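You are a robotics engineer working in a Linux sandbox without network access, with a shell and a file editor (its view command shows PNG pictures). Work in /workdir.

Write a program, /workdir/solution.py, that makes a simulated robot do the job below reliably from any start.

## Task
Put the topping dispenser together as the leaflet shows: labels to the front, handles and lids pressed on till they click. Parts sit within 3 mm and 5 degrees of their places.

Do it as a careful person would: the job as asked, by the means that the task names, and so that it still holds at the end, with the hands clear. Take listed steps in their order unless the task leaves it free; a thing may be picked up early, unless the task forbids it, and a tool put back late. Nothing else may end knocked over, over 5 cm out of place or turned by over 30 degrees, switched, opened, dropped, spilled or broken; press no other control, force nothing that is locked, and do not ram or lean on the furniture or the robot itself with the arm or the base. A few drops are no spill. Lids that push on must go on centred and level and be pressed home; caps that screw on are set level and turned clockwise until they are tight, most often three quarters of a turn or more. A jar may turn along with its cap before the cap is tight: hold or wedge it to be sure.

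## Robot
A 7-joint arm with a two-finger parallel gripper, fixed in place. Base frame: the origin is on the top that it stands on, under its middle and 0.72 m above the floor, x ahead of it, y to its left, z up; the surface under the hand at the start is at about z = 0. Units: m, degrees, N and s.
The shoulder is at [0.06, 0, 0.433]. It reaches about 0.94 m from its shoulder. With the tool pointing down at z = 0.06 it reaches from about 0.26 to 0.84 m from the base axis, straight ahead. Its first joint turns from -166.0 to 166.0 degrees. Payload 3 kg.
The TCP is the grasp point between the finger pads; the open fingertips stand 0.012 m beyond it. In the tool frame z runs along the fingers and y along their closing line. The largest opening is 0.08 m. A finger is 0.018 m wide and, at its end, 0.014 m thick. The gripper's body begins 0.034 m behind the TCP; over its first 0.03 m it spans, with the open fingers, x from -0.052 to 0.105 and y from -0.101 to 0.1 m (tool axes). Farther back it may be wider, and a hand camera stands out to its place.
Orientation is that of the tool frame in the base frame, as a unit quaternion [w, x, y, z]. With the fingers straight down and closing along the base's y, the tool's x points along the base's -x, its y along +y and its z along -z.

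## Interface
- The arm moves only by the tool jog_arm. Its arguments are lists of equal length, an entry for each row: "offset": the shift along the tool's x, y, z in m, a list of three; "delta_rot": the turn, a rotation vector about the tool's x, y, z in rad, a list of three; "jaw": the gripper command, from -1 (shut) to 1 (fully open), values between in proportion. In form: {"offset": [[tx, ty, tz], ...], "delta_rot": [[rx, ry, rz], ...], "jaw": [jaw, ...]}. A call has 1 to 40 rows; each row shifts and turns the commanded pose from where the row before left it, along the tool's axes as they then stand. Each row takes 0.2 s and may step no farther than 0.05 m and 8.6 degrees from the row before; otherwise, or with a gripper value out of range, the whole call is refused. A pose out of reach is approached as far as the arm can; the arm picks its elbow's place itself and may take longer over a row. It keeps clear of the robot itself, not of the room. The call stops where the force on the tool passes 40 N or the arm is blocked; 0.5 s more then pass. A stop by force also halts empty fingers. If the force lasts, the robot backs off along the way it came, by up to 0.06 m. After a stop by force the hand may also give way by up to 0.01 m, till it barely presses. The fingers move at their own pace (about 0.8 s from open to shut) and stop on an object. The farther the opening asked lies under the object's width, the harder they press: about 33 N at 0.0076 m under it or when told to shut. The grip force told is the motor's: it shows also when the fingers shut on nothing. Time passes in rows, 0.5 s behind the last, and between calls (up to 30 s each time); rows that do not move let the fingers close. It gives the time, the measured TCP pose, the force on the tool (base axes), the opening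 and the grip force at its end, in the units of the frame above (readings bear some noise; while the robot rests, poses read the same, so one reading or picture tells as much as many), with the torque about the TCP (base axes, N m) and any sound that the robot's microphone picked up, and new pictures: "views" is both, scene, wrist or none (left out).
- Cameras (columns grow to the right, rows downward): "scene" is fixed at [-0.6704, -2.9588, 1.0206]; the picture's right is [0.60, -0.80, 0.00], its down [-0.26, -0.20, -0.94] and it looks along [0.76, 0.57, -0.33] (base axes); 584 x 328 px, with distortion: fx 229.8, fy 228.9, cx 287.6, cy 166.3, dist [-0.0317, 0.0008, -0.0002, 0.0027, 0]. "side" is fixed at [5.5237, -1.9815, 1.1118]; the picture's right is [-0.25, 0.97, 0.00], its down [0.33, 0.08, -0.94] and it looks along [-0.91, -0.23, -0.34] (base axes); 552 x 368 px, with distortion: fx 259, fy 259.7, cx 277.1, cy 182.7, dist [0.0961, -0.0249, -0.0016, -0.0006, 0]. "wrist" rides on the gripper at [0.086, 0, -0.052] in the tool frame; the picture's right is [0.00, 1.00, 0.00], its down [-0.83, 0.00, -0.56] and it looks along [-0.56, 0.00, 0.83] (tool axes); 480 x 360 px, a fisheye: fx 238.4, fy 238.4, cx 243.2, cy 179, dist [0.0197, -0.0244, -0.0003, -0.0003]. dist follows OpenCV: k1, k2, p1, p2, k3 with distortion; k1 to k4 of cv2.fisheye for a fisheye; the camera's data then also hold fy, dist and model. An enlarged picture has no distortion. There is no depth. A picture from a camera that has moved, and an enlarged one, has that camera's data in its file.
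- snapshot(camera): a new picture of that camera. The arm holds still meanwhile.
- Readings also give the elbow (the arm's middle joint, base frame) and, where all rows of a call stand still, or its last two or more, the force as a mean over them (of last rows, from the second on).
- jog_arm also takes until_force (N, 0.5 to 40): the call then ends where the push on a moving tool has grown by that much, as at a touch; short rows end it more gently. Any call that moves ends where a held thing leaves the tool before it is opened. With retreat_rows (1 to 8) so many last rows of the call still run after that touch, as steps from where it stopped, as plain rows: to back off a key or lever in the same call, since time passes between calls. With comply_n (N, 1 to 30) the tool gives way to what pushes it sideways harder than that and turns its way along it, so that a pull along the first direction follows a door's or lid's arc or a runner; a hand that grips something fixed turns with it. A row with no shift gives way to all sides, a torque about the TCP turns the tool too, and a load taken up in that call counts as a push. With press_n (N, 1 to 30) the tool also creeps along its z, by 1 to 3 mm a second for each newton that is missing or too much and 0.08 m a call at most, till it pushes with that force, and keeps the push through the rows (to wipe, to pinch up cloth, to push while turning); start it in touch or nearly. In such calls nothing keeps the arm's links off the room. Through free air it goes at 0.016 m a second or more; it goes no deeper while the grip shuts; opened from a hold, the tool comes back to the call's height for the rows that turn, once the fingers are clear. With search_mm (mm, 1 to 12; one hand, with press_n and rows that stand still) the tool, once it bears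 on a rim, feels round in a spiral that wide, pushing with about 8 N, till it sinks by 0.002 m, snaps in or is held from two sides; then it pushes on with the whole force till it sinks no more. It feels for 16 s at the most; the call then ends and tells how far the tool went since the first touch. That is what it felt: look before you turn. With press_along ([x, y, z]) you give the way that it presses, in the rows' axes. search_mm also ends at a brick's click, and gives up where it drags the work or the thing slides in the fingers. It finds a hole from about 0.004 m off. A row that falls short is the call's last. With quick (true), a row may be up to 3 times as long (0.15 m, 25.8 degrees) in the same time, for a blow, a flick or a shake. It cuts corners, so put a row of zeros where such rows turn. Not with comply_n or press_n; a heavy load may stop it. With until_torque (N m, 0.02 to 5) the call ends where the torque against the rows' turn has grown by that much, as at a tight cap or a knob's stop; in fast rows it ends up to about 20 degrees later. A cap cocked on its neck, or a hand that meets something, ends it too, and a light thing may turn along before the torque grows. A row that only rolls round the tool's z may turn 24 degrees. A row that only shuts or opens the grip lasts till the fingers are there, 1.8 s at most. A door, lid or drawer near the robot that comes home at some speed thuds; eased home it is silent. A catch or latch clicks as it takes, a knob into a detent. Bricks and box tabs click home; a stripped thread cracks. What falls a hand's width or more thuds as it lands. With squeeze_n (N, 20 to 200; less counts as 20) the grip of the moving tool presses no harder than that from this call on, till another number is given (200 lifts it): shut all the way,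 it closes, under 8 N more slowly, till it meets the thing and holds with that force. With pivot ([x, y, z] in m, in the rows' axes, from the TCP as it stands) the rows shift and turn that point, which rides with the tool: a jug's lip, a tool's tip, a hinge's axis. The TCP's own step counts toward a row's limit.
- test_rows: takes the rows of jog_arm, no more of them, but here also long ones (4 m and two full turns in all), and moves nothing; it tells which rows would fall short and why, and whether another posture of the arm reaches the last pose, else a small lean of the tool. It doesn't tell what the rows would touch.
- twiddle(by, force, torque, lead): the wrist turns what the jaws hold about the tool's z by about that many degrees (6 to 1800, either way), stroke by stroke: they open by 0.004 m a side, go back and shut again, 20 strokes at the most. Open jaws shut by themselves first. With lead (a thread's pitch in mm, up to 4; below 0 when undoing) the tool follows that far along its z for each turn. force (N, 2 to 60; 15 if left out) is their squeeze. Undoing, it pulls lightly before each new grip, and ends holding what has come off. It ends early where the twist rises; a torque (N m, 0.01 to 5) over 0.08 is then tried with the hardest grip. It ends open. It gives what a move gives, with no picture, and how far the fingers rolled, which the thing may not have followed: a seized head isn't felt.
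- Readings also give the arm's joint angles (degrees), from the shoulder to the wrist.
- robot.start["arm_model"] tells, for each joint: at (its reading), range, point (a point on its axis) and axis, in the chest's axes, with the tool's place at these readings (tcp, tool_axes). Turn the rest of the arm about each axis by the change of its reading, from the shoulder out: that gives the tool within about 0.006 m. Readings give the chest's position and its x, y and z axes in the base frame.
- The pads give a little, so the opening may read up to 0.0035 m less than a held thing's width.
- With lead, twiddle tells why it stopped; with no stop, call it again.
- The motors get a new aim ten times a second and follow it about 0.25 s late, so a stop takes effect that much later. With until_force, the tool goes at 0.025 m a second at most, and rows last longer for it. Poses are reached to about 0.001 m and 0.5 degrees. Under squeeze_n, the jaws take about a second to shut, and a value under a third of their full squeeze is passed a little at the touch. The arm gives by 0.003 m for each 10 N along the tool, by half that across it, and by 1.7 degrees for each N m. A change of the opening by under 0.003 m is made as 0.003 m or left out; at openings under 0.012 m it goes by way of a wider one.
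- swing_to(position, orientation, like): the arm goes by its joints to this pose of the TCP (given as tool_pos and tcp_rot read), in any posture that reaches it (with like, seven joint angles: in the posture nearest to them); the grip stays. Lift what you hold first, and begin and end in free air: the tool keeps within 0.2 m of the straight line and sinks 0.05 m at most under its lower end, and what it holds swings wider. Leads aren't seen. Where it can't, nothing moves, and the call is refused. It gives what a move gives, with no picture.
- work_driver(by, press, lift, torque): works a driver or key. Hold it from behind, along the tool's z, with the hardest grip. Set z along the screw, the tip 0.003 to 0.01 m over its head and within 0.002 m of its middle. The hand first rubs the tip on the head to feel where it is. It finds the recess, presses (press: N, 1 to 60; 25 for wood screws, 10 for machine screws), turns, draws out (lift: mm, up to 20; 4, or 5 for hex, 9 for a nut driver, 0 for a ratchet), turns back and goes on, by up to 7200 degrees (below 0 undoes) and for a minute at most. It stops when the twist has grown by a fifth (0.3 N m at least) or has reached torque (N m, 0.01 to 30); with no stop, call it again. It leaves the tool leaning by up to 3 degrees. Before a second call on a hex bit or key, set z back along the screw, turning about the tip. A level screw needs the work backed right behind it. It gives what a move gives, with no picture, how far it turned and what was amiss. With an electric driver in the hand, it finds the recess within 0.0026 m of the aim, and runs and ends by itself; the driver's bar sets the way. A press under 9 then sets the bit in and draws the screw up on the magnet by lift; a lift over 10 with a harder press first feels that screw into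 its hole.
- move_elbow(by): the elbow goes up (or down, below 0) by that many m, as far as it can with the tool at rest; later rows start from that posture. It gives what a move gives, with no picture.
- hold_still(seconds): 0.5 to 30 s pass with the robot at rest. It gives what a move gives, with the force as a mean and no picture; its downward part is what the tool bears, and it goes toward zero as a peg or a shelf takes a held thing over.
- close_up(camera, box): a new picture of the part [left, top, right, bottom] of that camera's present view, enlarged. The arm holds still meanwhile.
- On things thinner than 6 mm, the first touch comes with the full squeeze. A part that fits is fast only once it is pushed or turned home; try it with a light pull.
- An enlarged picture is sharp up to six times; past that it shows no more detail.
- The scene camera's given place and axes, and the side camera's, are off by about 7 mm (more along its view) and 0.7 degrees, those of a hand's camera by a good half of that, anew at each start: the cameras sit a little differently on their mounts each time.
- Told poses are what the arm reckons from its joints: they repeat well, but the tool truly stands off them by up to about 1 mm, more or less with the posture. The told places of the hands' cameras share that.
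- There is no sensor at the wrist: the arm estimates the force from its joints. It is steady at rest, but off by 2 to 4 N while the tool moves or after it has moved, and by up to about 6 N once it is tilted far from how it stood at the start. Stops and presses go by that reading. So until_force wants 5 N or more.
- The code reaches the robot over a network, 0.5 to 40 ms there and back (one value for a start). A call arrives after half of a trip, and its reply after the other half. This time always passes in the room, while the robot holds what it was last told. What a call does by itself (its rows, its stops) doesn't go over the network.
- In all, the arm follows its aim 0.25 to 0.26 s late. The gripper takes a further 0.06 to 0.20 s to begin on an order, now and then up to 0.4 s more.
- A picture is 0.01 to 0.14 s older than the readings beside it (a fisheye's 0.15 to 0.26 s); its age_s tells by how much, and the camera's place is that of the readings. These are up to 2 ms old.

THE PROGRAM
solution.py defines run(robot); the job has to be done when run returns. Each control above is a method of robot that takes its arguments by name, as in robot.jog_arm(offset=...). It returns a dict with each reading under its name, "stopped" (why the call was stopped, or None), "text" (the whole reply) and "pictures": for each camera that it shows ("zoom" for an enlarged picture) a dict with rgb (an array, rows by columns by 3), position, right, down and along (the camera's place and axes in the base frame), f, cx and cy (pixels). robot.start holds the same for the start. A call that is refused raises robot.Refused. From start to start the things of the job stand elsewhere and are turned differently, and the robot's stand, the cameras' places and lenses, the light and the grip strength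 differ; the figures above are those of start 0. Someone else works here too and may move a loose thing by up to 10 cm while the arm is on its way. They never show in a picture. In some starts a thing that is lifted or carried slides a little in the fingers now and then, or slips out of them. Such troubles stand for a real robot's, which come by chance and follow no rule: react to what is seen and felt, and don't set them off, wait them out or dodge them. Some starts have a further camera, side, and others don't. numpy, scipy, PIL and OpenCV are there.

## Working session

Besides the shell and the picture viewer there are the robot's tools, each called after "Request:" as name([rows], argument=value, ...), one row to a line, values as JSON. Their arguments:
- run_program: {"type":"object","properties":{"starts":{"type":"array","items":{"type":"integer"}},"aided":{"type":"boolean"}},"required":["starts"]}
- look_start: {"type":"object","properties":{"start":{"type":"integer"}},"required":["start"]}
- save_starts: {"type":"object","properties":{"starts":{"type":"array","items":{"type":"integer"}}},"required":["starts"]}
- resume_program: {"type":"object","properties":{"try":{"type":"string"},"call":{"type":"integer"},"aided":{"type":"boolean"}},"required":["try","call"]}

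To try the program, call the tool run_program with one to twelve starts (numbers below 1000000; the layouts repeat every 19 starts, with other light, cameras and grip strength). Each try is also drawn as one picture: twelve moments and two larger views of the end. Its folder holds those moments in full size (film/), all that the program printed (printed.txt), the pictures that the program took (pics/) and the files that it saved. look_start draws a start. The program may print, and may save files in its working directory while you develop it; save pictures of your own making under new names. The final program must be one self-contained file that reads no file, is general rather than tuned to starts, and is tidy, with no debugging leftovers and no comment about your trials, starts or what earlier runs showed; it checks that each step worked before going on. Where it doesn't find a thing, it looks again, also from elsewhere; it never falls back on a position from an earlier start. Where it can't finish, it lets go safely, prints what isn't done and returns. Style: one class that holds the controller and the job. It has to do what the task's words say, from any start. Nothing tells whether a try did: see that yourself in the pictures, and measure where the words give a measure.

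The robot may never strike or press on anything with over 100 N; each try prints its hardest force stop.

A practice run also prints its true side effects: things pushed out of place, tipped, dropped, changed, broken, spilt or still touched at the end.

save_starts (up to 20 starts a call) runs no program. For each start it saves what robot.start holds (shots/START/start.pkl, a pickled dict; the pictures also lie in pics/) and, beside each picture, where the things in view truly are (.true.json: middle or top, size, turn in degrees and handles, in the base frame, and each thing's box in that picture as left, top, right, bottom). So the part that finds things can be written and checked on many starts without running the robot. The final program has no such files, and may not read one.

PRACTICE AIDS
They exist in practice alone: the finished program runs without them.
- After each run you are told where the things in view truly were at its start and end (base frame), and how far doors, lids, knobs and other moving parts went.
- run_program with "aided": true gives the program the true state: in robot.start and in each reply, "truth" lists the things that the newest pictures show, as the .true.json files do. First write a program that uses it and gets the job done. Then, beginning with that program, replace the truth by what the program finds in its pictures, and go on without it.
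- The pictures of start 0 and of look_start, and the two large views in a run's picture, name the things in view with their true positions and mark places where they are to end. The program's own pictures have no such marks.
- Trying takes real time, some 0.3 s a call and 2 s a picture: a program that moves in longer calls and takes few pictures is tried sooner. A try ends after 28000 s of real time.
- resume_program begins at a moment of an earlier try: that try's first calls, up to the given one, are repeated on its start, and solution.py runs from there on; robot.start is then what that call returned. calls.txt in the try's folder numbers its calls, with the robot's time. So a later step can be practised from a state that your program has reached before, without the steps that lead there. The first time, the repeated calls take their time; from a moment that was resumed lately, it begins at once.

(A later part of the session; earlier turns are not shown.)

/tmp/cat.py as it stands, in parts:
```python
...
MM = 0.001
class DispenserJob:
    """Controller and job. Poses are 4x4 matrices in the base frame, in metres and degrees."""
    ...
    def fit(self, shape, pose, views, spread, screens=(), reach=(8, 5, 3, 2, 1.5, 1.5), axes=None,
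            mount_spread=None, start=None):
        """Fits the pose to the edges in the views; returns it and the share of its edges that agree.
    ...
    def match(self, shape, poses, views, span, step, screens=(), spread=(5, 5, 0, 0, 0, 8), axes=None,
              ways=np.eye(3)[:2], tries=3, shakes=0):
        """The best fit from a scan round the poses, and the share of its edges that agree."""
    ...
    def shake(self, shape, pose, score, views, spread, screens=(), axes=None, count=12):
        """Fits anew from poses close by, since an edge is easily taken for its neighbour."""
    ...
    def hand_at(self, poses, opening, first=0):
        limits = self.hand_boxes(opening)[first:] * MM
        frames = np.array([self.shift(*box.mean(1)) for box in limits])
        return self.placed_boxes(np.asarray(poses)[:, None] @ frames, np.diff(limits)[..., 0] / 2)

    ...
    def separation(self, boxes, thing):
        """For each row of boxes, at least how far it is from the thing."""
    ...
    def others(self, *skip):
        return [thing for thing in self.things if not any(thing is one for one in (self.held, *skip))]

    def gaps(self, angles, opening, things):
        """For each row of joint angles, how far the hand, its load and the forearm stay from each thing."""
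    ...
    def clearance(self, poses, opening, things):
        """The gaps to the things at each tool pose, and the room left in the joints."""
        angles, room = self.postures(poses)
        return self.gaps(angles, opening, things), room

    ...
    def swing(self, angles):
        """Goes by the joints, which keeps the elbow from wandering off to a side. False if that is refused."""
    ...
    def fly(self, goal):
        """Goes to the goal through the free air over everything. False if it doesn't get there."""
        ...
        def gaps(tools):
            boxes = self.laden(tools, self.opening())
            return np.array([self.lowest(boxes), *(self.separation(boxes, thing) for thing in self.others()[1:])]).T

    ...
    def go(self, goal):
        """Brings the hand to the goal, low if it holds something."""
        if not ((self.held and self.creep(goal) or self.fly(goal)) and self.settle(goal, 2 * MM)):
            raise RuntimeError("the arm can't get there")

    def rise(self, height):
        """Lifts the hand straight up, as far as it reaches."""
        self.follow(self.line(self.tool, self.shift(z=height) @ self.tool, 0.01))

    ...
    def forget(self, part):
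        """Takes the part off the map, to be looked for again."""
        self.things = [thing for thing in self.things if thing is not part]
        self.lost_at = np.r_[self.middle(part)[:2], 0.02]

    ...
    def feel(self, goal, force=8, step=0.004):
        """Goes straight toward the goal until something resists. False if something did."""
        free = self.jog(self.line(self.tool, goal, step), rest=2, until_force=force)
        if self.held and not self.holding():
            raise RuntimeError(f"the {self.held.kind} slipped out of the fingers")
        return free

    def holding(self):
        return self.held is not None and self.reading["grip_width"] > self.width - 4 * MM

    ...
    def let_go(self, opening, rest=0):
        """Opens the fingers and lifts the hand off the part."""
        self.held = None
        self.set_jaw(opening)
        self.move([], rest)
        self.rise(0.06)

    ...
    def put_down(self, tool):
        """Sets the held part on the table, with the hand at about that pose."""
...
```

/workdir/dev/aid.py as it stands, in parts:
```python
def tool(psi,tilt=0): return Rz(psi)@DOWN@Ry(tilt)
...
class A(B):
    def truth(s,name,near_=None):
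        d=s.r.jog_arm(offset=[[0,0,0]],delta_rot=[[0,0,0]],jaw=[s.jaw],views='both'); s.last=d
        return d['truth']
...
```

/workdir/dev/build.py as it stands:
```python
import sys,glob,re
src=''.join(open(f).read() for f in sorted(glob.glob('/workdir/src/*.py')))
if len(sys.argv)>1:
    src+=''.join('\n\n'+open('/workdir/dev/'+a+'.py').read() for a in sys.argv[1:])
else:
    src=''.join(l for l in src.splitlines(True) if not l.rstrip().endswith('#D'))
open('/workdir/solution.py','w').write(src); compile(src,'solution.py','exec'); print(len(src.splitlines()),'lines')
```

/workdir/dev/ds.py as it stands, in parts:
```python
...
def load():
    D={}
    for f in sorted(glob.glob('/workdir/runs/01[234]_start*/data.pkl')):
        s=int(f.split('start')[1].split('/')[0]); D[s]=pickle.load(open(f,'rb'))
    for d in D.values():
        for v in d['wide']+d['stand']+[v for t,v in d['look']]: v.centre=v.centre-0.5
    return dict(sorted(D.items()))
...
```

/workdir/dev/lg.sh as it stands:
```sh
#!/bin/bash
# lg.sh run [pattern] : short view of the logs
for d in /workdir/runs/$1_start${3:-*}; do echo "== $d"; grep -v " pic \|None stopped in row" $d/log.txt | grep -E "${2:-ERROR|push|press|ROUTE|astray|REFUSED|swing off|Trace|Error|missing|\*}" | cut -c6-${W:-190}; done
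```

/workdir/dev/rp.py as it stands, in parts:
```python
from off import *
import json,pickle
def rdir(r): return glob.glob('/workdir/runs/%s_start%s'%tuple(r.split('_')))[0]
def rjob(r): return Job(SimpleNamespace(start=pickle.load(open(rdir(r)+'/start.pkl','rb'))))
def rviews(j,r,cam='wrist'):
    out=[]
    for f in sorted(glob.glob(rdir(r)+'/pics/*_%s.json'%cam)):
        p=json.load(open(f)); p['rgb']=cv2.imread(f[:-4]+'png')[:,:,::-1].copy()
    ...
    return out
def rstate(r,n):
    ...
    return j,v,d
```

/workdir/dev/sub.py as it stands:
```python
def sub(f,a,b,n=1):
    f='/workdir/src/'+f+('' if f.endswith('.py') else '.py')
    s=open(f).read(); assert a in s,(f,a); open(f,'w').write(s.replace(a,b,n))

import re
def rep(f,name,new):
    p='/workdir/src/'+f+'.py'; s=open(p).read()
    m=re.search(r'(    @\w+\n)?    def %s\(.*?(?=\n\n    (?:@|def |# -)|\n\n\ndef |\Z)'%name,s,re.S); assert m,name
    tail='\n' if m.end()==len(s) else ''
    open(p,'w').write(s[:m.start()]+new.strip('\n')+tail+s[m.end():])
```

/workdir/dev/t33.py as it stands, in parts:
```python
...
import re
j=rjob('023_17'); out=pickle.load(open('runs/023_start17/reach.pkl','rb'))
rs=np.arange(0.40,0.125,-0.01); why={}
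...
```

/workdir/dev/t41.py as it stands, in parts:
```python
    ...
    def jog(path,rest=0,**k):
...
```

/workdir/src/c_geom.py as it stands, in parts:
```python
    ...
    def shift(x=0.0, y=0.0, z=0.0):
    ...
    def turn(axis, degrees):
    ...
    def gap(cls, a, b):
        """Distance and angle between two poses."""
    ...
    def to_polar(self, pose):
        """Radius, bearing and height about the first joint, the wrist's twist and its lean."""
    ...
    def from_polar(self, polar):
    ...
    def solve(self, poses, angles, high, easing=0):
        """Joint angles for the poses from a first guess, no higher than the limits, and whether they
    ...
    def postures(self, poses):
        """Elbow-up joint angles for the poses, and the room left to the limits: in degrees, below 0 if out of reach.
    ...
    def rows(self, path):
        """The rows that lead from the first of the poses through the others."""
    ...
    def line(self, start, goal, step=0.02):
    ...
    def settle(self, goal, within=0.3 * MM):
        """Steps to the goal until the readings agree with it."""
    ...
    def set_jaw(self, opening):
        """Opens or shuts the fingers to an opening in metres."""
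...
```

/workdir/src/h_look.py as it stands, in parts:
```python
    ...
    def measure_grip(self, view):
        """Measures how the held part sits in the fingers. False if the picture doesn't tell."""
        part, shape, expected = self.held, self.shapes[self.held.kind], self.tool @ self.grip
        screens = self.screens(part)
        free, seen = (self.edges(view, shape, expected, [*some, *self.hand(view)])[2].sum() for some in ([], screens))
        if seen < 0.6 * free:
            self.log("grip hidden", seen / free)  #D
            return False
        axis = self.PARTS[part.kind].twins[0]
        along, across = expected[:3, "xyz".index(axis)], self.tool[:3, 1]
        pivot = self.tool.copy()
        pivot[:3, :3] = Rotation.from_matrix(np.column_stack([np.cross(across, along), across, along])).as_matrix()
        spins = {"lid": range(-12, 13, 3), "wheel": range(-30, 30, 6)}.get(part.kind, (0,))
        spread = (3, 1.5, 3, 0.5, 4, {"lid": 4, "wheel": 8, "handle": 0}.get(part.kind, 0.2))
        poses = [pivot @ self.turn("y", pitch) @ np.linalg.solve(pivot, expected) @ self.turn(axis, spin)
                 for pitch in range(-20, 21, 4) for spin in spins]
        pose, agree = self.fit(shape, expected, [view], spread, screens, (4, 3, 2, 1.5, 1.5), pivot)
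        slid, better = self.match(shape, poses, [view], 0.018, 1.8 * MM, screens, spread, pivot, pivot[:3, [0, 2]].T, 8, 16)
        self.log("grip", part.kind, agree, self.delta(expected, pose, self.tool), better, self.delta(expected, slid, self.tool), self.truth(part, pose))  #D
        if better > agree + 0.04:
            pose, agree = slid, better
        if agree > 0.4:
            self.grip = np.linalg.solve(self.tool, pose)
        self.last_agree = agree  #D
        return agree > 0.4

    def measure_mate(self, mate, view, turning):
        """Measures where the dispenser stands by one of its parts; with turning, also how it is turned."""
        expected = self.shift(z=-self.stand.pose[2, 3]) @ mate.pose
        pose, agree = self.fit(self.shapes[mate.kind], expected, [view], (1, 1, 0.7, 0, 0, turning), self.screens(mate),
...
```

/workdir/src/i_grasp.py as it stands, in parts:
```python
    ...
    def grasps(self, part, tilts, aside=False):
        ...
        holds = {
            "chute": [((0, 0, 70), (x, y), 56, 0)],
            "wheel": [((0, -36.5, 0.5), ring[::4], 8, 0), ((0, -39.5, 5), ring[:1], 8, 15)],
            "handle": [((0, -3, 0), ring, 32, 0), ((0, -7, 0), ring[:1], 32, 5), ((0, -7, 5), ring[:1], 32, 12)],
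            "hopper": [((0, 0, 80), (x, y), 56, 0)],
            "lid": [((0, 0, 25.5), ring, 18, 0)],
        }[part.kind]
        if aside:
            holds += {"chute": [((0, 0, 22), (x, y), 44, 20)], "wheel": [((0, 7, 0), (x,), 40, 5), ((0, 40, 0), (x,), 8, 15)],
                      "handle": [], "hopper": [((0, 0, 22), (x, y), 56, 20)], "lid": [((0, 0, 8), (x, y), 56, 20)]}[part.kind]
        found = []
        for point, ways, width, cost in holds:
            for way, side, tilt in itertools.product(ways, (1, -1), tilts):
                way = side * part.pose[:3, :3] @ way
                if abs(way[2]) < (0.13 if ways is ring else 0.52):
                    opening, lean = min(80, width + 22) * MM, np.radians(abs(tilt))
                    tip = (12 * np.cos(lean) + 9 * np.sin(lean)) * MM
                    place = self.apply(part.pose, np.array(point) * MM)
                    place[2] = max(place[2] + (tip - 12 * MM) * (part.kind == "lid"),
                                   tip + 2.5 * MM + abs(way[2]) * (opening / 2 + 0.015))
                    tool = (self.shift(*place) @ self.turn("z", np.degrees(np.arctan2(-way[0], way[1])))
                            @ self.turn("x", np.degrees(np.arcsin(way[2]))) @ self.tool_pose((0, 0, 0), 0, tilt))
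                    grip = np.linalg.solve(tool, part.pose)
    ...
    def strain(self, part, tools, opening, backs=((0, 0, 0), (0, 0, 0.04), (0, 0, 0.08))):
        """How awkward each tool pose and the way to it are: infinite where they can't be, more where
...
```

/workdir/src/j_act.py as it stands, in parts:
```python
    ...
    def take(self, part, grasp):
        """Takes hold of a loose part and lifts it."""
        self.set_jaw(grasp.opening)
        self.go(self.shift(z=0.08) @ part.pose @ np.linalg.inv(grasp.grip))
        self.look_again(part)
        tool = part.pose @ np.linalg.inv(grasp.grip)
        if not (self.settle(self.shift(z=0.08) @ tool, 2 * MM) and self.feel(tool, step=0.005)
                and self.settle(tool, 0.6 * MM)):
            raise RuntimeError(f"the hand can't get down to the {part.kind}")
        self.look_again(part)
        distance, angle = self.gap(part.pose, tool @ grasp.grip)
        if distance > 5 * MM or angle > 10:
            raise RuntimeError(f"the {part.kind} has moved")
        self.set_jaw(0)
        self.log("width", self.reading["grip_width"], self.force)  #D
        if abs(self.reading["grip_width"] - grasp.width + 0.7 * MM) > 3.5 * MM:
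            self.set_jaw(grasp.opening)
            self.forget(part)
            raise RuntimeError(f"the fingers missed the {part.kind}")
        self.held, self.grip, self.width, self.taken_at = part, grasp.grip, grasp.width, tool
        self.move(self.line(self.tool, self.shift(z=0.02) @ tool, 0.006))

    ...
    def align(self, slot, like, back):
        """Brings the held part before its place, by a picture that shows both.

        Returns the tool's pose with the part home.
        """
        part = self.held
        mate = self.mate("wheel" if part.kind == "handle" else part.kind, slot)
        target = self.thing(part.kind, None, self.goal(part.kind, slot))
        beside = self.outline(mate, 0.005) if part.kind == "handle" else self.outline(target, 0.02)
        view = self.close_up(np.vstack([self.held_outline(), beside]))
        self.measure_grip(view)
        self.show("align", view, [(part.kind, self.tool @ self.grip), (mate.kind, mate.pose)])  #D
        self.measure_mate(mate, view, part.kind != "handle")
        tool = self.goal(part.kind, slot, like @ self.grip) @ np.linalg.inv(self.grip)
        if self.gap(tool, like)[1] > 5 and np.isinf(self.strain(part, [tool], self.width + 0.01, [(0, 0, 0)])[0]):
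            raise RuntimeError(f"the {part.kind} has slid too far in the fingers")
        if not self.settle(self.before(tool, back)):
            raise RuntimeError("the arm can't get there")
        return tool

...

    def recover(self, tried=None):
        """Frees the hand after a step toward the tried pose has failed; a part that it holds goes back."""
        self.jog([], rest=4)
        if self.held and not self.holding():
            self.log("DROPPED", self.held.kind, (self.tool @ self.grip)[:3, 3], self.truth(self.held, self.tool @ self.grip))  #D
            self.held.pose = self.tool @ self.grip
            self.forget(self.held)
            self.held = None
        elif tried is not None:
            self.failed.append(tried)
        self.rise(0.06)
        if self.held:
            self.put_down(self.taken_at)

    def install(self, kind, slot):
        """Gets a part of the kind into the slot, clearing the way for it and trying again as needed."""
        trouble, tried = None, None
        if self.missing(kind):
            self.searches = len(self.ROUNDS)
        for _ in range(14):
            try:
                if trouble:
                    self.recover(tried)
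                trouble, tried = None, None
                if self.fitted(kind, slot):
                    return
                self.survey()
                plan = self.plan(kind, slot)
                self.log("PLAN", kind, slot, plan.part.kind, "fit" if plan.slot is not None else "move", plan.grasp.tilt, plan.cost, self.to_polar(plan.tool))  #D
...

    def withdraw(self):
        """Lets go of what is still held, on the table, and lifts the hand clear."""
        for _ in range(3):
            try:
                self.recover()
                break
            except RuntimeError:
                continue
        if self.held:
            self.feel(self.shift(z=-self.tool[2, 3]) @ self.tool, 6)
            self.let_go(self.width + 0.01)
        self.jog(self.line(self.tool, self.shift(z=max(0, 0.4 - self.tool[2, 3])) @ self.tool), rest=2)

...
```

```bash
cd /workdir; python3 - <<'E'
import sys; sys.path.insert(0,'dev')
from sub import *
sub('h_look','''        poses = [pivot @ self.turn("y", pitch) @ np.linalg.solve(pivot, expected) @ self.turn(axis, spin)
                 for pitch in range(-20, 21, 4) for spin in spins]
        pose, agree = self.fit(shape, expected, [view], spread, screens, (4, 3, 2, 1.5, 1.5), pivot)
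        slid, better = self.match(shape, poses, [view], 0.018, 1.8 * MM, screens, spread, pivot, pivot[:3, [0, 2]].T, 8, 16)
        self.log("grip", part.kind, agree, self.delta(expected, pose, self.tool), better, self.delta(expected, slid, self.tool), self.truth(part, pose))  #D
        if better > agree + 0.04:
            pose, agree = slid, better
''','''        pose, agree = self.fit(shape, expected, [view], spread, screens, (4, 3, 2, 1.5, 1.5), pivot)
        if agree < 0.62:
            pose, agree = self.shake(shape, pose, agree, [view], spread, screens, pivot)
        for span, pitch in ((0.018, 20), (0.032, 40)):
            poses = [pivot @ self.turn("y", angle) @ np.linalg.solve(pivot, expected) @ self.turn(axis, spin)
                     for angle in range(-pitch, pitch + 1, 4) for spin in spins]
            slid, better = self.match(shape, poses, [view], span, 1.8 * MM, screens, spread, pivot, pivot[:3, [0, 2]].T, 8, 16)
            self.log("grip", part.kind, agree, self.delta(expected, pose, self.tool), better, self.delta(expected, slid, self.tool), self.truth(part, pose))  #D
            if better > agree + 0.04 + 3 * self.gap(pose, slid)[0]:
                pose, agree = slid, better
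            if agree > 0.55:
                break
''')
sub('i_grasp','''            holds += {"chute": [((0, 0, 22), (x, y), 44, 20)], "wheel": [((0, 7, 0), (x,), 40, 5), ((0, 40, 0), (x,), 8, 15)],
                      "handle": [], "hopper": [((0, 0, 22), (x, y), 56, 20)], "lid": [((0, 0, 8), (x, y), 56, 20)]}[part.kind]
''','''            holds += {
                "chute": [((0, 0, 40), (x, y), 56, 20)] + [((0, 0, 13), (x, y), 44, 25)] * (part.pose[2, 2] < -0.9),
                "wheel": [((0, 7, 0), (x,), 40, 5), ((0, 40, 0), (x,), 8, 15)],
                "hopper": [((0, 0, 22), (x, y), 56, 20)],
                "lid": [((0, 0, 8), (x, y), 56, 20)],
            }.get(part.kind, [])
''')
sub('j_act','''        if self.gap(tool, like)[1] > 5 and np.isinf(self.strain(part, [tool], self.width + 0.01, [(0, 0, 0)])[0]):
''','''        gaps, room = self.clearance([tool], self.width, self.others())
''')
E
sed -n '/def strain/,/return np.where/p' src/i_grasp.py | grep -n "self.held\|others"; sed -n '/def align/,/return tool/p' src/j_act.py | tail -9
```

```text
4:        tools, things = np.array(tools), self.others(part)
        self.measure_grip(view)
        self.show("align", view, [(part.kind, self.tool @ self.grip), (mate.kind, mate.pose)])  #D
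        self.measure_mate(mate, view, part.kind != "handle")
        tool = self.goal(part.kind, slot, like @ self.grip) @ np.linalg.inv(self.grip)
        gaps, room = self.clearance([tool], self.width, self.others())
            raise RuntimeError(f"the {part.kind} has slid too far in the fingers")
        if not self.settle(self.before(tool, back)):
            raise RuntimeError("the arm can't get there")
        return tool
```

```bash
cd /workdir; python3 - <<'E'
import sys; sys.path.insert(0,'dev')
from sub import *
sub('j_act','''        gaps, room = self.clearance([tool], self.width, self.others())
''','''        if min(self.separation(self.hand_at([tool], self.width), thing)[0] for thing in self.others()) < -2 * MM:
''')
rep('j_act','recover','''
    def recover(self, tried=None):
        """Frees the hand after a step toward the tried pose has failed; a part that it holds goes back."""
        self.jog([], rest=6)
        if self.held and self.reading["grip_width"] < 2.5 * MM:
            self.log("DROPPED", self.held.kind, (self.tool @ self.grip)[:3, 3], self.truth(self.held, self.tool @ self.grip))  #D
            self.held.pose = self.tool @ self.grip
            self.forget(self.held)
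            self.held = None
            self.set_jaw(0.014)
        elif tried is not None:
            self.failed.append(tried)
        self.rise(0.06)
        if self.held and self.holding():
            self.put_down(self.taken_at)
        elif self.held:
            self.log("HANGING", self.held.kind, self.reading["grip_width"])  #D
            self.abandon()

    def abandon(self):
        """Lowers a part that hangs askew in the fingers till it touches where it came from, and lets go."""
        part, self.width = self.held, self.reading["grip_width"]
        self.fly(self.shift(z=0.08) @ self.taken_at)
        self.jog(self.line(self.tool, self.shift(z=self.taken_at[2, 3] - self.tool[2, 3]) @ self.tool, 0.004), until_force=6)
        part.pose = self.tool @ self.grip
        self.forget(part)
        self.let_go(min(0.08, self.width + 0.02))
''')
sub('j_act','''        if self.held:
            self.feel(self.shift(z=-self.tool[2, 3]) @ self.tool, 6)
            self.let_go(self.width + 0.01)
        self.jog(self.line(self.tool, self.shift(z=max(0, 0.4 - self.tool[2, 3])) @ self.tool), rest=2)
''','''        if self.held:
            self.abandon()
        self.fly(self.from_polar([0.4, self.to_polar(self.tool)[1], 0.42, 0, 0, 0]))
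''')
sub('j_act','''        if not (self.settle(self.shift(z=0.08) @ tool, 2 * MM) and self.feel(tool, step=0.005)
                and self.settle(tool, 0.6 * MM)):
''','''        arrived = self.settle(self.shift(z=0.08) @ tool, 2 * MM) and self.feel(tool, step=0.005)
        if arrived and not self.settle(tool, 0.6 * MM): self.log("unsettled", self.delta(tool, self.tool), np.degrees(self.angles), self.force, self.reading["text"][:300])  #D
        if not (arrived and self.settle(tool, 0.6 * MM)):
''')
E
export OMP_NUM_THREADS=1; python3 dev/t41.py 18 0 3; python3 dev/build.py dbg
```

```text
1858 linesTraceback (most recent call last):
  File "/workdir/dev/t41.py", line 23, in <module>
    try: p=j.plan(k,slot)
           ~~~~~~^^^^^^^^
  File "/tmp/cat.py", line 1558, in plan
    plan = next(filter(None, map(self.plan_move, self.cramped())), plan)
                                                 ~~~~~~~~~~~~^^
  File "/tmp/cat.py", line 1538, in cramped
    now, later = [ease(part) for part in parts], {}
                  ~~~~^^^^^^
  File "/tmp/cat.py", line 1534, in ease
    grasps = self.best_grasps(part, self.grasps(part, range(-20, 41, 10), True), 1)
                                    ~~~~~~~~~~~^^^^^^^^^^^^^^^^^^^^^^^^^^^^^^^^
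  File "/tmp/cat.py", line 1360, in grasps
    "chute": [((0, 0, 40), (x, y), 56, 20)] + [((0, 0, 13), (x, y), 44, 25)] * (part.pose[2, 2] < -0.9),
                                              ~~~~~~~~~~~~~~~~~~~~~~~~~~~~~~~^~~~~~~~~~~~~~~~~~~~~~~~~~
TypeError: can't multiply sequence by non-int of type 'numpy.bool'
```

```bash
cd /workdir; python3 - <<'E'
import sys; sys.path.insert(0,'dev')
from sub import *
sub('i_grasp','* (part.pose[2, 2] < -0.9),','* int(part.pose[2, 2] < -0.9),')
rep('j_act','withdraw','''
    def withdraw(self):
        """Lets go of what is still held, on the table, and lifts the hand clear."""
        for release in (self.recover, self.recover, self.abandon, self.abandon):
            try:
                if self.held:
                    release()
                if self.fly(self.from_polar([0.4, self.to_polar(self.tool)[1], 0.42, 0, 0, 0])):
                    return
            except RuntimeError as error:
                print("While withdrawing:", error)
''')
E
export OMP_NUM_THREADS=1; (python3 dev/t41.py 18 1 6 & python3 dev/t41.py 0 3 14; wait); python3 dev/build.py dbg
```

```text
0 CH f1|CH f2|WH f2 h3 c132|mv-wh f1 c87|WH f1|mv-ha f2 h1 c126|HA f2|mv-ha f2 h1 c119|HA f2 h1|HO f2 h2|HO f1 h1|LI f1|LI f1 h6 28s 0.2
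18 CH f1 h2|CH f1 h3|WH f2 h1 c94|WH f2 h4 c150|mv-ha f2 h1 c125|HA f2 FLOWN r50|mv-ha f2 h2 c136|HA f2|HO f2|HO f2 h1|LI f1 h2|LI f1 32s 0.7
3 CH f1|CH f2|WH f2|mv-ho f2|WH f2|mv-ha f2 h1 c104|HA f2|mv-ha f2 c109|HA f2|HO f2|HO f2|LI f2|LI f1 FLOWN 24s 0.7
1 CH f1|CH f2|WH f2 c64|mv-ho f1|WH f2|mv-ha f2 h1 c124|HA f2|mv-ha f2 h1 c108|HA f2|HO f2 h2|HO f1|LI f1|LI f2 h1 23s 0.2
14 CH f1 h3|CH f1|mv-wh f2 c100|WH f2 h1|mv-wh f2 h1 c129|WH f2 h1|mv-ha f2 h2 c116|HA f2|mv-ho f1|mv-ha f2 h1 c104|HA f2|HO f2|HO f2 h2|LI f2 h2|LI f1 h2 28s 0.3
6 CH f1 h2|CH f1|WH f2 c70|mv-wh f2 c102|WH f2 c62|mv-ha f2 h3 c121|HA f2 FLOWN|mv-ha f2 h1 c100|HA f2|mv-ho f2 h1 c102|HO f2|HO f1|LI f2|LI f1 h1 27s 0.5
1857 lines
```

Request:
run_program(starts=[1,6,18,0], aided=true)

```text
start 1: the program ran to its end; ended at 1128 s after 702 calls; force stops 0; side effects: none; picture: runs/026_start1/film.png
truly, at the start (base frame, m): dispenser stand middle [0.273, -0.189, 0.053], turned 138.0 degrees; chute middle [0.376, -0.079, 0.042], turned -3.0 degrees; paddle wheel middle [0.305, -0.395, 0.018], turned 88.0 degrees; green hopper middle [0.519, -0.067, 0.048], turned 102.0 degrees; chute middle [0.444, -0.023, 0.042], turned 133.0 degrees; paddle wheel middle [0.564, -0.146, 0.018], turned 134.0 degrees; orange hopper middle [0.084, -0.263, 0.048], turned -92.0 degrees; dispenser handle middle [0.467, -0.161, 0.01], turned 125.0 degrees; hopper lid middle [0.212, -0.337, 0.013], turned 60.0 degrees; dispenser handle middle [0.468, -0.251, 0.01], turned 44.0 degrees; hopper lid middle [0.647, 0.069, 0.013], turned 37.0 degrees
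truly, at the end (base frame, m): dispenser stand middle [0.273, -0.189, 0.053], turned 138.0 degrees; chute middle [0.234, -0.158, 0.119], turned -42.0 degrees; green hopper middle [0.308, -0.224, 0.199], turned 138.0 degrees; chute middle [0.308, -0.224, 0.119], turned 138.0 degrees; orange hopper middle [0.234, -0.157, 0.199], turned 138.0 degrees; dispenser handle middle [0.263, -0.126, 0.13], turned 138.0 degrees; hopper lid middle [0.308, -0.224, 0.252], turned 48.0 degrees; dispenser handle middle [0.337, -0.191, 0.13], turned -42.0 degrees; hopper lid middle [0.234, -0.157, 0.252], turned 48.0 degrees
truly, parts that move: breakfast box left inner wall turns from 90 (shut) to 0 (open) degrees: 0 at the start, 0 to 0 on the way, 0 at the end; breakfast box left wall top turns from 90 (shut) to 0 (open) degrees: 0 at the start, 0 to 0 on the way, 0 at the end; breakfast box left outer wall turns from 90 (shut) to 0 (open) degrees: -0 at the start, -0 to -0 on the way, -0 at the end; breakfast box left front ear turns from 90 (shut) to 0 (open) degrees: -0 at the start, -0 to -0 on the way, -0 at the end; breakfast box left back ear turns from 90 (shut) to 0 (open) degrees: 0 at the start, 0 to 0 on the way, 0 at the end
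The dispenser is put together.

start 6: the program ran to its end; ended at 950 s after 637 calls; force stops 0; side effects: none; picture: runs/026_start6/film.png
truly, at the start (base frame, m): dispenser stand middle [0.378, -0.001, 0.053], turned -133.0 degrees; chute middle [0.254, -0.282, 0.042], turned -74.0 degrees; paddle wheel middle [0.389, -0.301, 0.018], turned 99.0 degrees; green hopper middle [0.576, 0.063, 0.048], turned 48.0 degrees; chute middle [0.454, -0.114, 0.042], turned -105.0 degrees; paddle wheel middle [0.578, -0.044, 0.018], turned 153.0 degrees; orange hopper middle [0.225, -0.107, 0.048], turned -105.0 degrees; dispenser handle middle [0.475, -0.247, 0.01], turned 27.0 degrees; hopper lid middle [0.33, -0.378, 0.013], turned 31.0 degrees; dispenser handle middle [0.536, -0.184, 0.01], turned -114.0 degrees; hopper lid middle [0.793, 0.062, 0.013], turned 61.0 degrees; leaflet middle [0.369, 0.307, 0.133], turned 53.0 degrees
truly, at the end (base frame, m): dispenser stand middle [0.378, -0.001, 0.053], turned -133.0 degrees; chute middle [0.346, -0.04, 0.119], turned -133.0 degrees; paddle wheel middle [0.341, -0.034, 0.13], turned -133.0 degrees; green hopper middle [0.576, 0.063, 0.048], turned 48.0 degrees; chute middle [0.414, 0.033, 0.119], turned 47.0 degrees; paddle wheel middle [0.408, 0.039, 0.13], turned -133.0 degrees; orange hopper middle [0.225, -0.107, 0.048], turned -105.0 degrees; dispenser handle middle [0.315, -0.01, 0.13], turned -133.0 degrees; hopper lid middle [0.33, -0.378, 0.013], turned 31.0 degrees; dispenser handle middle [0.382, 0.064, 0.13], turned -133.0 degrees; hopper lid middle [0.793, 0.062, 0.013], turned 61.0 degrees
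truly, parts that move: breakfast box left inner wall turns from 90 (shut) to 0 (open) degrees: 0 at the start, 0 to 0 on the way, 0 at the end; breakfast box left wall top turns from 90 (shut) to 0 (open) degrees: 0 at the start, 0 to 0 on the way, 0 at the end; breakfast box left front ear turns from 90 (shut) to 0 (open) degrees: -0 at the start, -0 to -0 on the way, -0 at the end; breakfast box left outer wall turns from 90 (shut) to 0 (open) degrees: -0 at the start, -0 to -0 on the way, -0 at the end
Stopped: the hand can't get down to the hopper
Not fitted: left hopper, right hopper, left lid, right lid

start 18: the program ran to its end; ended at 1188 s after 700 calls; force stops 0; side effects: none; picture: runs/026_start18/film.png
truly, at the start (base frame, m): dispenser stand middle [0.28, 0.225, 0.053], turned -33.0 degrees; chute middle [0.352, -0.049, 0.042], turned -95.0 degrees; paddle wheel middle [0.43, 0.018, 0.018], turned 171.0 degrees; green hopper middle [0.388, 0.638, 0.048], turned -77.0 degrees; chute middle [0.279, 0.403, 0.042], turned 132.0 degrees; paddle wheel middle [0.376, 0.438, 0.018], turned 163.0 degrees; orange hopper middle [0.292, 0.035, 0.048], turned 68.0 degrees; hopper lid middle [0.457, -0.071, 0.013], turned -80.0 degrees; dispenser handle middle [0.483, 0.376, 0.01], turned -88.0 degrees; hopper lid middle [0.404, 0.555, 0.013], turned 92.0 degrees; leaflet middle [0.044, 0.453, 0.133], turned 90.0 degrees
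truly, at the end (base frame, m): dispenser stand middle [0.28, 0.225, 0.053], turned -33.0 degrees; chute middle [0.324, 0.2, 0.119], turned -33.0 degrees; paddle wheel middle [0.32, 0.193, 0.13], turned -33.0 degrees; green hopper middle [0.388, 0.638, 0.048], turned -77.0 degrees; chute middle [0.24, 0.254, 0.119], turned -33.0 degrees; paddle wheel middle [0.237, 0.249, 0.13], turned -32.0 degrees; orange hopper middle [0.292, 0.035, 0.048], turned 68.0 degrees; dispenser handle middle [0.46, 0.105, 0.01], turned 14.0 degrees; hopper lid middle [0.457, -0.071, 0.013], turned -80.0 degrees; dispenser handle middle [0.413, 0.354, 0.016], turned -30.0 degrees; hopper lid middle [0.404, 0.555, 0.013], turned 92.0 degrees
truly, parts that move: breakfast box left inner wall turns from 90 (shut) to 0 (open) degrees: 0 at the start, 0 to 0 on the way, 0 at the end
Stopped: the arm can't get there
Not fitted: left handle, right handle, left hopper, right hopper, left lid, right lid

start 0: the program ran to its end; ended at 945 s after 585 calls; force stops 0; side effects: none; picture: runs/026_start0/film.png
truly, at the start (base frame, m): dispenser stand middle [0.334, -0.171, 0.053], turned 163.0 degrees; chute middle [0.182, -0.323, 0.042], turned -76.0 degrees; paddle wheel middle [0.359, -0.392, 0.018], turned 141.0 degrees; green hopper middle [0.567, -0.022, 0.048], turned -47.0 degrees; chute middle [0.449, 0.022, 0.042], turned -31.0 degrees; paddle wheel middle [0.632, -0.099, 0.018], turned 178.0 degrees; orange hopper middle [0.123, -0.181, 0.048], turned -33.0 degrees; dispenser handle middle [0.503, -0.26, 0.01], turned 46.0 degrees; hopper lid middle [0.221, -0.448, 0.013], turned 50.0 degrees; dispenser handle middle [0.538, -0.209, 0.01], turned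 -93.0 degrees; hopper lid middle [0.677, 0.063, 0.013], turned 9.0 degrees
truly, at the end (base frame, m): dispenser stand middle [0.334, -0.171, 0.053], turned 163.0 degrees; chute middle [0.285, -0.159, 0.119], turned -17.0 degrees; green hopper middle [0.381, -0.189, 0.199], turned 163.0 degrees; chute middle [0.381, -0.189, 0.119], turned -17.0 degrees; paddle wheel middle [0.383, -0.182, 0.13], turned 163.0 degrees; orange hopper middle [0.285, -0.159, 0.199], turned 163.0 degrees; dispenser handle middle [0.394, -0.147, 0.13], turned -17.0 degrees; hopper lid middle [0.285, -0.159, 0.252], turned -17.0 degrees; dispenser handle middle [0.299, -0.117, 0.13], turned -18.0 degrees; hopper lid middle [0.381, -0.189, 0.252], turned 163.0 degrees
truly, parts that move: breakfast box left inner wall turns from 90 (shut) to 0 (open) degrees: 0 at the start, 0 to 0 on the way, 0 at the end; breakfast box left wall top turns from 90 (shut) to 0 (open) degrees: 0 at the start, 0 to 0 on the way, 0 at the end; breakfast box left outer wall turns from 90 (shut) to 0 (open) degrees: -0 at the start, -0 to -0 on the way, -0 at the end; breakfast box left front ear turns from 90 (shut) to 0 (open) degrees: -0 at the start, -0 to -0 on the way, -0 at the end; breakfast box left back ear turns from 90 (shut) to 0 (open) degrees: 0 at the start, 0 to 0 on the way, 0 at the end; breakfast box left lid wing turns from 90 (shut) to 0 (open) degrees: 0 at the start, 0 to 0 on the way, 0 at the end
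The dispenser is put together.
```

```bash
cd /workdir; W=200 dev/lg.sh 026 "ERROR|DROPPED|HANGING|unsettled|swing off|REFUSED|route 0|SHORT" 6 | head -12;  W=200 dev/lg.sh 026 "PLAN|ERROR|DROPPED|HANGING|unsettled|swing off|REFUSED|route 0|SHORT" 18 | head -36; W=160 dev/lg.sh 026 "ERROR|DROPPED|HANGING|unsettled|swing off|REFUSED|route 0|SHORT" "[01]"
```

```text
== /workdir/runs/026_start6
 419 REFUSED it found no way there; nothing moved
 420 SHORT (0.0277 0.905) [0.25 6.23 0.175 122.77 -0.141 20.09] clock: 419.5
 460 REFUSED it found no way there; nothing moved
 460 REFUSED it found no way there; nothing moved
 460 REFUSED it found no way there; nothing moved
 460 ERROR handle 0 the arm can't get there
 462 REFUSED it found no way there; nothing moved
 463 REFUSED it found no way there; nothing moved
 464 SHORT (0.0283 2.57e-15) [0.249 -1.17 0.196 138.11 -0.314 24.07] clock: 464.2
 562 ERROR handle 0 the arm can't get there
 680 unsettled [-0.4 0.5 7.80 -0 0.1 -0.2] [-50.70 22.60 2.80 164.00 63.70 35.80 -8.40] [1.20 0.5 0.7] clock: 680.5
== /workdir/runs/026_start18
 120 PLAN chute 0 chute fit 10 7.19 [0.312 54.51 0.147 2.50 -0 10.00]
 156 swing off [67.37 1.38 -11.42 159.20 -15.22 27.20 -31.72] [76.20 1.50 -20.10 159.20 -14.50 27.10 -32.50]
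 181 PLAN chute 1 chute fit -10 8.84 [0.331 37.01 0.147 109.89 0 -10.00]
 231 PLAN wheel 0 wheel fit 20 91.33 [0.265 54.42 0.134 185.15 15.30 19.53]
 235 swing off [33.03 -3.02 3.88 146.31 0.364 36.70 -98.58] [21.80 -3.10 15.20 146.20 1.80 36.90 -99.80]
 285 PLAN wheel 1 wheel move 30 179.87 [0.526 54.42 0.018 95.58 0 30.00]
 289 route 0 [0.265 54.63 0.194 185.27 15.28 18.65] [0.37 1.65 0.097 -100.42 0 30.00]
 347 PLAN wheel 1 wheel fit 0 91.49 [0.291 34.30 0.13 22.70 -0 0]
 414 PLAN handle 0 handle move -25 124.20 [0.503 45.73 0.021 -45.73 0 47.00]
 460 PLAN handle 0 handle fit 10 53.13 [0.261 54.07 0.13 184.31 15.07 9.77]
 485 REFUSED it found no way there; nothing moved
 485 REFUSED it found no way there; nothing moved
 485 REFUSED it found no way there; nothing moved
 485 ERROR handle 0 the arm can't get there
 509 PLAN handle 0 handle fit -20 61.33 [0.261 53.79 0.134 0.612 15.30 -19.53]
 543 SHORT (0.0423 6.44) [0.215 43.70 0.116 17.18 13.63 -19.39] clock: 542.8
 543 REFUSED it found no way there; nothing moved
 543 REFUSED it found no way there; nothing moved
 543 REFUSED it found no way there; nothing moved
 543 ERROR handle 0 the arm can't get there
 546 SHORT (0.0282 2.07e-15) [0.215 43.70 0.118 17.34 13.55 -19.51] clock: 545.9
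 557 ERROR handle 0 the arm was stopped
 558 DROPPED handle [0.472 0.23 0.075] T[-40.60 93.00 65.00] y25.0 t180
 569 swing off [35.39 -2.64 -0.977 142.71 16.54 44.42 62.19] [22.90 -2.70 11.50 142.60 17.60 44.60 61.20]
 608 PLAN handle 0 handle move 47 179.75 [0.5 45.54 0.02 104.46 0 -25.00]
 666 PLAN handle 0 handle fit 10 90.80 [0.261 54.07 0.135 2.99 -0 10.00]
 698 REFUSED it found no way there; nothing moved
 699 REFUSED it found no way there; nothing moved
 700 SHORT (0.0372 5.12) [0.239 50.42 0.188 -2.59 0.004 9.91] clock: 700.0
 700 REFUSED it found no way there; nothing moved
 700 REFUSED it found no way there; nothing moved
 700 REFUSED it found no way there; nothing moved
 700 ERROR handle 0 the arm can't get there
 702 REFUSED it found no way there; nothing moved
 703 REFUSED it found no way there; nothing moved
== /workdir/runs/026_start0
 245 ERROR wheel 1 the arm can't get there
 718 REFUSED it found no way there; nothing moved
 719 REFUSED it found no way there; nothing moved
 738 REFUSED it found no way there; nothing moved
 739 REFUSED it found no way there; nothing moved
== /workdir/runs/026_start1
 584 ERROR hopper 1 the arm can't get there
 629 ERROR hopper 1 it isn't where it lay
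 730 ERROR hopper 1 the hopper doesn't go in
 766 swing off [-83.84 8.38 -1.08 172.37 1.06 -10.76 -179.19] [-74.90 8.40 -12.60 172.30 -9.20 -10.70 -171.60]
 845 ERROR hopper 0 the arm was stopped
 847 DROPPED hopper [0.4 -0.132 0.167] T[165.70 26.10 15.90] y-47.7 t0
1037 ERROR lid 0 the arm was stopped
1038 DROPPED lid [0.23 -0.329 0.157] T[22.40 -4.20 156.30] y13.9 t0
```

```bash
cd /workdir; grep -A9 "SHORT" runs/026_start18/log.txt | head -24 | cut -c1-170; grep -h "^.\{10\} test " runs/024_start*/log.txt | cut -c17-170 | sed 's/[0-9.]\+/N/g; s/\(N, \)\+//g' | sort | uniq -c | sort -rn | head -12; grep -B3 "REFUSED" runs/026_start18/log.txt runs/026_start6/log.txt runs/026_start0/log.txt -h | grep hop | cut -c11-150 | head -12
```

```text
 534  543 SHORT (0.0423 6.44) [0.215 43.70 0.116 17.18 13.63 -19.39] clock: 542.8
tool_pos: [0.2156, 0.1486, 0.1165]
tcp_rot: [0.085, -0.496, 0.844, 0.187]
wrist_force: [-1.6, 0.8, -0.6]
wrist_torque: [-0.01, -0.36, -0.02]
grip_width: 0.031
gripper_force: 43.7
joint an
 535  543 REFUSED it found no way there; nothing moved
 535  543 REFUSED it found no way there; nothing moved
--
 538  546 SHORT (0.0282 2.07e-15) [0.215 43.70 0.118 17.34 13.55 -19.51] clock: 545.9
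tool_pos: [0.2157, 0.1487, 0.1184]
tcp_rot: [0.086, -0.497, 0.843, 0.187]
wrist_force: [-1.4, 0.7, -1.2]
wrist_torque: [0.04, -0.38, -0.01]
grip_width: 0.031
gripper_force: 44.0
joint ang
 538  546 creep (55 [11.00 12.00 12.00 12.00 11.00 10.00 7.00 7.00 8.00 8.00 8.00 8.00 8.00 5.00])
 546  552 hop True True [29.00 28.00 -11.00 147.00 81.00 26.00 -144.00] [5.00 29.00 12.00 146.00 66.00 17.00 -137.00]
--
 695  700 SHORT (0.0372 5.12) [0.239 50.42 0.188 -2.59 0.004 9.91] clock: 700.0
tool_pos: [0.2125, 0.1844, 0.1879]
hop True True [25.00 -2.00 24.00 162.00 11.00 29.00 20.00] [50.00 -5.00 -1.00 165.00 7.00 29.00 16.00]
hop True True [48.00 -11.00 2.00 173.00 4.00 28.00 6.00] [-6.00 -29.00 74.00 173.00 53.00 39.00 -30.00]
hop True True [-5.00 -27.00 72.00 173.00 51.00 38.00 -29.00] [-11.00 -50.00 92.00 173.00 76.00 56.00 -47.00]
hop True True [-7.00 -29.00 77.00 174.00 56.00 39.00 -34.00] [-24.00 -24.00 100.00 173.00 67.00 30.00 -44.00]
hop True True [-7.00 -28.00 77.00 174.00 56.00 38.00 -34.00] [-7.00 -44.00 79.00 173.00 64.00 53.00 -39.00]
hop True True [-7.00 -28.00 77.00 174.00 56.00 38.00 -34.00] [-4.00 -51.00 76.00 173.00 63.00 61.00 -39.00]
hop True True [23.00 -2.00 26.00 162.00 12.00 29.00 18.00] [49.00 -5.00 0 165.00 8.00 29.00 16.00]
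hop True True [47.00 -11.00 3.00 173.00 4.00 27.00 5.00] [-6.00 -28.00 74.00 173.00 53.00 39.00 -31.00]
hop True True [-5.00 -27.00 72.00 173.00 51.00 38.00 -30.00] [-11.00 -50.00 92.00 173.00 76.00 56.00 -47.00]
hop True True [-7.00 -29.00 77.00 174.00 56.00 39.00 -34.00] [-24.00 -24.00 100.00 173.00 67.00 30.00 -44.00]
hop True True [-8.00 -29.00 78.00 174.00 56.00 38.00 -34.00] [-6.00 -46.00 79.00 173.00 64.00 55.00 -39.00]
hop True True [-8.00 -29.00 78.00 174.00 56.00 38.00 -34.00] [-4.00 -53.00 75.00 173.00 62.00 63.00 -39.00]
```

```bash
cd /workdir; cat > dev/x_reach.py <<'E'
def run(robot):
    import pickle
    j=DispenserJob(robot); j.log=lambda *a:None
    j.swing(j.postures([j.from_polar([0.42,40,0.33,0,0,0])])[0][0])
    out=[]
    for z,tw,lr,lt in itertools.product((0.02,0.05,0.08,0.11,0.135,0.17,0.2,0.25,0.3),(0,90,170,-90),(-20,0,10,20,40),(0,20)):
        poses=[j.from_polar([r,40,z,0,lt,lr])@j.turn('z',-tw) for r in np.arange(0.44,0.10,-0.01)]
        mid=j.from_polar([0.44,40,0.25,0,lt/2,lr/2])@j.turn('z',-tw/2)
        try: rep=robot.test_rows(**j.rows([j.tool,mid,*poses]))
        except robot.Refused as e: rep={'text':'REFUSED %s'%e}
        out.append((z,tw,lr,lt,poses,rep['text']))
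        if len(out)%90==1: print(z,tw,lr,lt,rep['text'])
    pickle.dump(out,open('reach.pkl','wb'))
E
python3 dev/build.py dbg x_reach
```

```text
1872 lines
```

Request:
run_program(starts=[17], aided=true)

```text
start 17: the program ran to its end; ended at 10 s after 361 calls; force stops 0; side effects: none; picture: runs/027_start17/film.png
truly, at the start (base frame, m): dispenser stand middle [0.312, 0.263, 0.053], turned 83.0 degrees; chute middle [0.35, 0.079, 0.042], turned 120.0 degrees; paddle wheel middle [0.452, 0.05, 0.018], turned 167.0 degrees; green hopper middle [0.373, 0.462, 0.048], turned -159.0 degrees; chute middle [0.486, 0.665, 0.042], turned -109.0 degrees; paddle wheel middle [0.448, 0.442, 0.018], turned -176.0 degrees; orange hopper middle [0.301, -0.024, 0.048], turned 88.0 degrees; dispenser handle middle [0.457, 0.189, 0.01], turned 83.0 degrees; hopper lid middle [0.529, -0.05, 0.013], turned -141.0 degrees; dispenser handle middle [0.509, 0.382, 0.01], turned 133.0 degrees; hopper lid middle [0.456, 0.564, 0.013], turned 102.0 degrees
truly, at the end (base frame, m): dispenser stand middle [0.312, 0.263, 0.053], turned 83.0 degrees; chute middle [0.35, 0.079, 0.042], turned 120.0 degrees; paddle wheel middle [0.452, 0.05, 0.018], turned 167.0 degrees; green hopper middle [0.373, 0.462, 0.048], turned -159.0 degrees; chute middle [0.486, 0.665, 0.042], turned -109.0 degrees; paddle wheel middle [0.448, 0.442, 0.018], turned -176.0 degrees; orange hopper middle [0.301, -0.024, 0.048], turned 88.0 degrees; dispenser handle middle [0.457, 0.189, 0.01], turned 83.0 degrees; hopper lid middle [0.529, -0.05, 0.013], turned -141.0 degrees; dispenser handle middle [0.509, 0.382, 0.01], turned 133.0 degrees; hopper lid middle [0.456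, 0.564, 0.013], turned 102.0 degrees
0.02 0 -20 0 would fall short: row 23, 24, 25, 26, 27, 28, 29, 30, 31, 32, 33, 34, 35 (row 23: the arm would meet the robot's body; short by 0.011 m and 0.0 degrees; no clear posture reaches the last pose from here)
0.08 90 -20 0 would fall short: row 23, 24, 25, 26, 27, 28, 29, 30, 31, 32, 33, 34, 35 (row 23: the arm would meet the robot's body; short by 0.013 m and 0.0 degrees; no clear posture reaches the last pose from here)
0.135 170 -20 0 would fall short: row 23, 24, 25, 26, 27, 28, 29, 30, 31, 32, 33, 34, 35 (row 23: the arm would meet the robot's body; short by 0.009 m and 0.0 degrees; no clear posture reaches the last pose from here)
0.2 -90 -20 0 would fall short: row 26, 27, 28, 29, 30, 31, 32, 33, 34, 35 (row 26: joint 4, 5 at its end (1 is at the shoulder); short by 0.007 m and 0.0 degrees; no clear posture reaches the last pose from here)
```

```bash
cd /workdir; cat > dev/t43.py <<'E'
from rp import *
import re,collections
j=rjob('027_17'); R=pickle.load(open(rdir('027_17')+'/reach.pkl','rb')); rows=[]
for z,tw,lr,lt,poses,text in R:
    m=re.search(r'\(row (\d+): ([^;]*); short by ([\d.]+)',text)
    if not m: k,why,sh=len(poses),'none',0
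    else: k,why,sh=int(m[1])-2,m[2].replace(' (1 is at the shoulder)',''),float(m[3])
    a,room=j.postures(poses); g=j.gaps(a,0.08,j.things[:1])[:,0]
    rows.append(SimpleNamespace(z=z,tw=tw,lr=lr,lt=lt,k=k,why=why,sh=sh,a=a,room=room,g=g,poses=poses))
pickle.dump(rows,open('/tmp/reach.pkl','wb'))
print(collections.Counter(r.why for r in rows))
for lt in (0,20):
  print('lt',lt,' real limit r(cm)+reason / own limit (room<3 or gap<2mm), by twist 0,90,170,-90')
  for z in sorted({r.z for r in rows}):
    s='%.3f '%z
    for lr in (-20,0,10,20,40):
        for r in rows:
            if (r.z,r.lr,r.lt)==(z,lr,lt) and r.tw in(0,90,170):
                own=np.argmax(np.r_[(r.room<3)|(r.g<0.002),True])
                s+='%d%s/%d '%(44-r.k,'B' if 'body' in r.why else 'j' if 'joint' in r.why else '?',44-own)
        s+='| '
    print(s)
E
python3 dev/t43.py
```

```text
Traceback (most recent call last):
  File "/workdir/dev/t43.py", line 3, in <module>
    j=rjob('027_17'); R=pickle.load(open(rdir('027_17')+'/reach.pkl','rb')); rows=[]
  File "/workdir/dev/rp.py", line 4, in rjob
    def rjob(r): return Job(SimpleNamespace(start=pickle.load(open(rdir(r)+'/start.pkl','rb'))))
                                                              ~~~~^^^^^^^^^^^^^^^^^^^^^^^^^^^
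FileNotFoundError: [Errno 2] No such file or directory: '/workdir/runs/027_start17/start.pkl'
```

```bash
cd /workdir; cp runs/025_start17/start.pkl runs/027_start17/ 2>/dev/null || cp runs/024_start17/start.pkl runs/027_start17/; python3 dev/t43.py
```

```text
Counter({"the arm would meet the robot's body": 248, 'joint 4 at its end': 73, 'joint 4, 7 at its end': 23, 'joint 4, 6 at its end': 6, 'none': 3, 'joint 6 at its end': 2, 'joint 4, 5 at its end': 2, 'joint 2, 4 at its end': 2, 'joint 1 at its end': 1})
lt 0  real limit r(cm)+reason / own limit (room<3 or gap<2mm), by twist 0,90,170,-90
0.020 23B/44 24B/44 23B/44 | 23B/25 22j/25 19B/25 | 21B/20 21B/20 19B/15 | 19B/19 20B/19 18B/14 | 17B/15 16B/15 15B/13 | 
0.050 24B/44 24B/44 21B/44 | 21B/23 22B/23 20j/23 | 20B/20 20B/20 18B/15 | 19B/17 17B/17 18B/14 | 18B/14 17B/14 16B/12 | 
0.080 24B/43 23B/42 19B/43 | 20j/21 20B/21 16B/22 | 19B/18 19B/18 16B/19 | 18B/17 18B/17 16B/15 | 17B/14 16B/14 16B/12 | 
0.110 22B/40 23B/40 19B/40 | 21B/22 20B/22 15B/24 | 19B/19 19B/19 18B/21 | 17B/17 19B/17 16j/17 | 16B/14 14B/14 16B/12 | 
0.135 24B/37 23B/37 23B/37 | 20j/24 20B/24 15B/25 | 19j/21 19j/21 21j/22 | 17B/17 17B/17 18j/17 | 12j/14 15B/14 10?/10 | 
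0.170 26B/32 26B/32 26B/32 | 24j/29 24j/29 26j/29 | 22B/22 22B/22 22j/23 | 21j/18 21j/18 19B/19 | 13j/14 14B/14 13j/14 | 
0.200 20j/32 27j/32 20j/33 | 26B/26 26B/26 26j/27 | 24B/23 24B/23 24B/24 | 20B/19 20B/19 20B/20 | 14j/14 14j/14 14j/12 | 
0.250 31j/33 32B/33 32B/34 | 27B/26 27B/26 27B/27 | 23B/23 23B/23 23B/24 | 19B/19 19B/19 19B/20 | 14j/14 12B/14 11B/12 | 
0.300 32j/33 33B/33 33B/34 | 25B/26 25B/26 25B/26 | 21B/22 20B/22 20B/22 | 18B/18 16B/18 15j/18 | 12j/14 12j/14 10?/11 | 
lt 20  real limit r(cm)+reason / own limit (room<3 or gap<2mm), by twist 0,90,170,-90
0.020 21B/40 22B/40 21B/40 | 21B/20 21B/20 21B/19 | 19B/19 19B/18 16B/14 | 17B/17 18B/17 16B/13 | 15B/14 14B/14 14B/12 | 
0.050 23B/39 22B/39 20B/39 | 20B/20 21B/19 19B/17 | 18B/18 19B/18 15B/13 | 17B/17 17B/16 15B/12 | 16B/14 16B/14 15B/12 | 
0.080 22B/36 22B/36 19B/37 | 20B/19 20B/19 20B/18 | 19B/18 18B/18 17B/15 | 17B/17 18B/16 16B/16 | 16B/14 15B/14 16B/12 | 
0.110 22B/21 23B/33 21B/34 | 20B/19 20B/19 21B/21 | 19B/18 19B/18 21j/18 | 17B/17 18B/16 17j/26 | 13B/14 14B/14 11B/10 | 
0.135 22B/21 24B/36 24B/30 | 20j/21 20j/21 26j/24 | 18j/19 20j/19 22j/38 | 16B/17 18j/16 18j/28 | 11j/14 15B/14 11j/11 | 
0.170 24j/21 24j/28 25B/32 | 24j/23 24j/23 27j/44 | 20j/20 20j/20 23j/38 | 17B/17 17B/17 20j/25 | 12j/14 14B/14 12j/13 | 
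0.200 25B/24 25B/25 31B/37 | 26j/24 26j/24 27j/44 | 23j/21 23j/21 23j/35 | 18B/17 18B/17 20j/20 | 11B/14 13j/14 13j/13 | 
0.250 31j/32 31j/32 34B/35 | 26B/25 26B/25 27j/44 | 23B/21 23B/21 23j/24 | 20j/18 20j/18 19j/20 | 13j/14 13j/14 11B/13 | 
0.300 31j/32 31j/32 34j/44 | 25B/24 25B/24 26j/27 | 20B/21 20B/21 21j/22 | 18B/17 18B/17 16j/18 | 11B/14 11B/14 10?/11 | 
```

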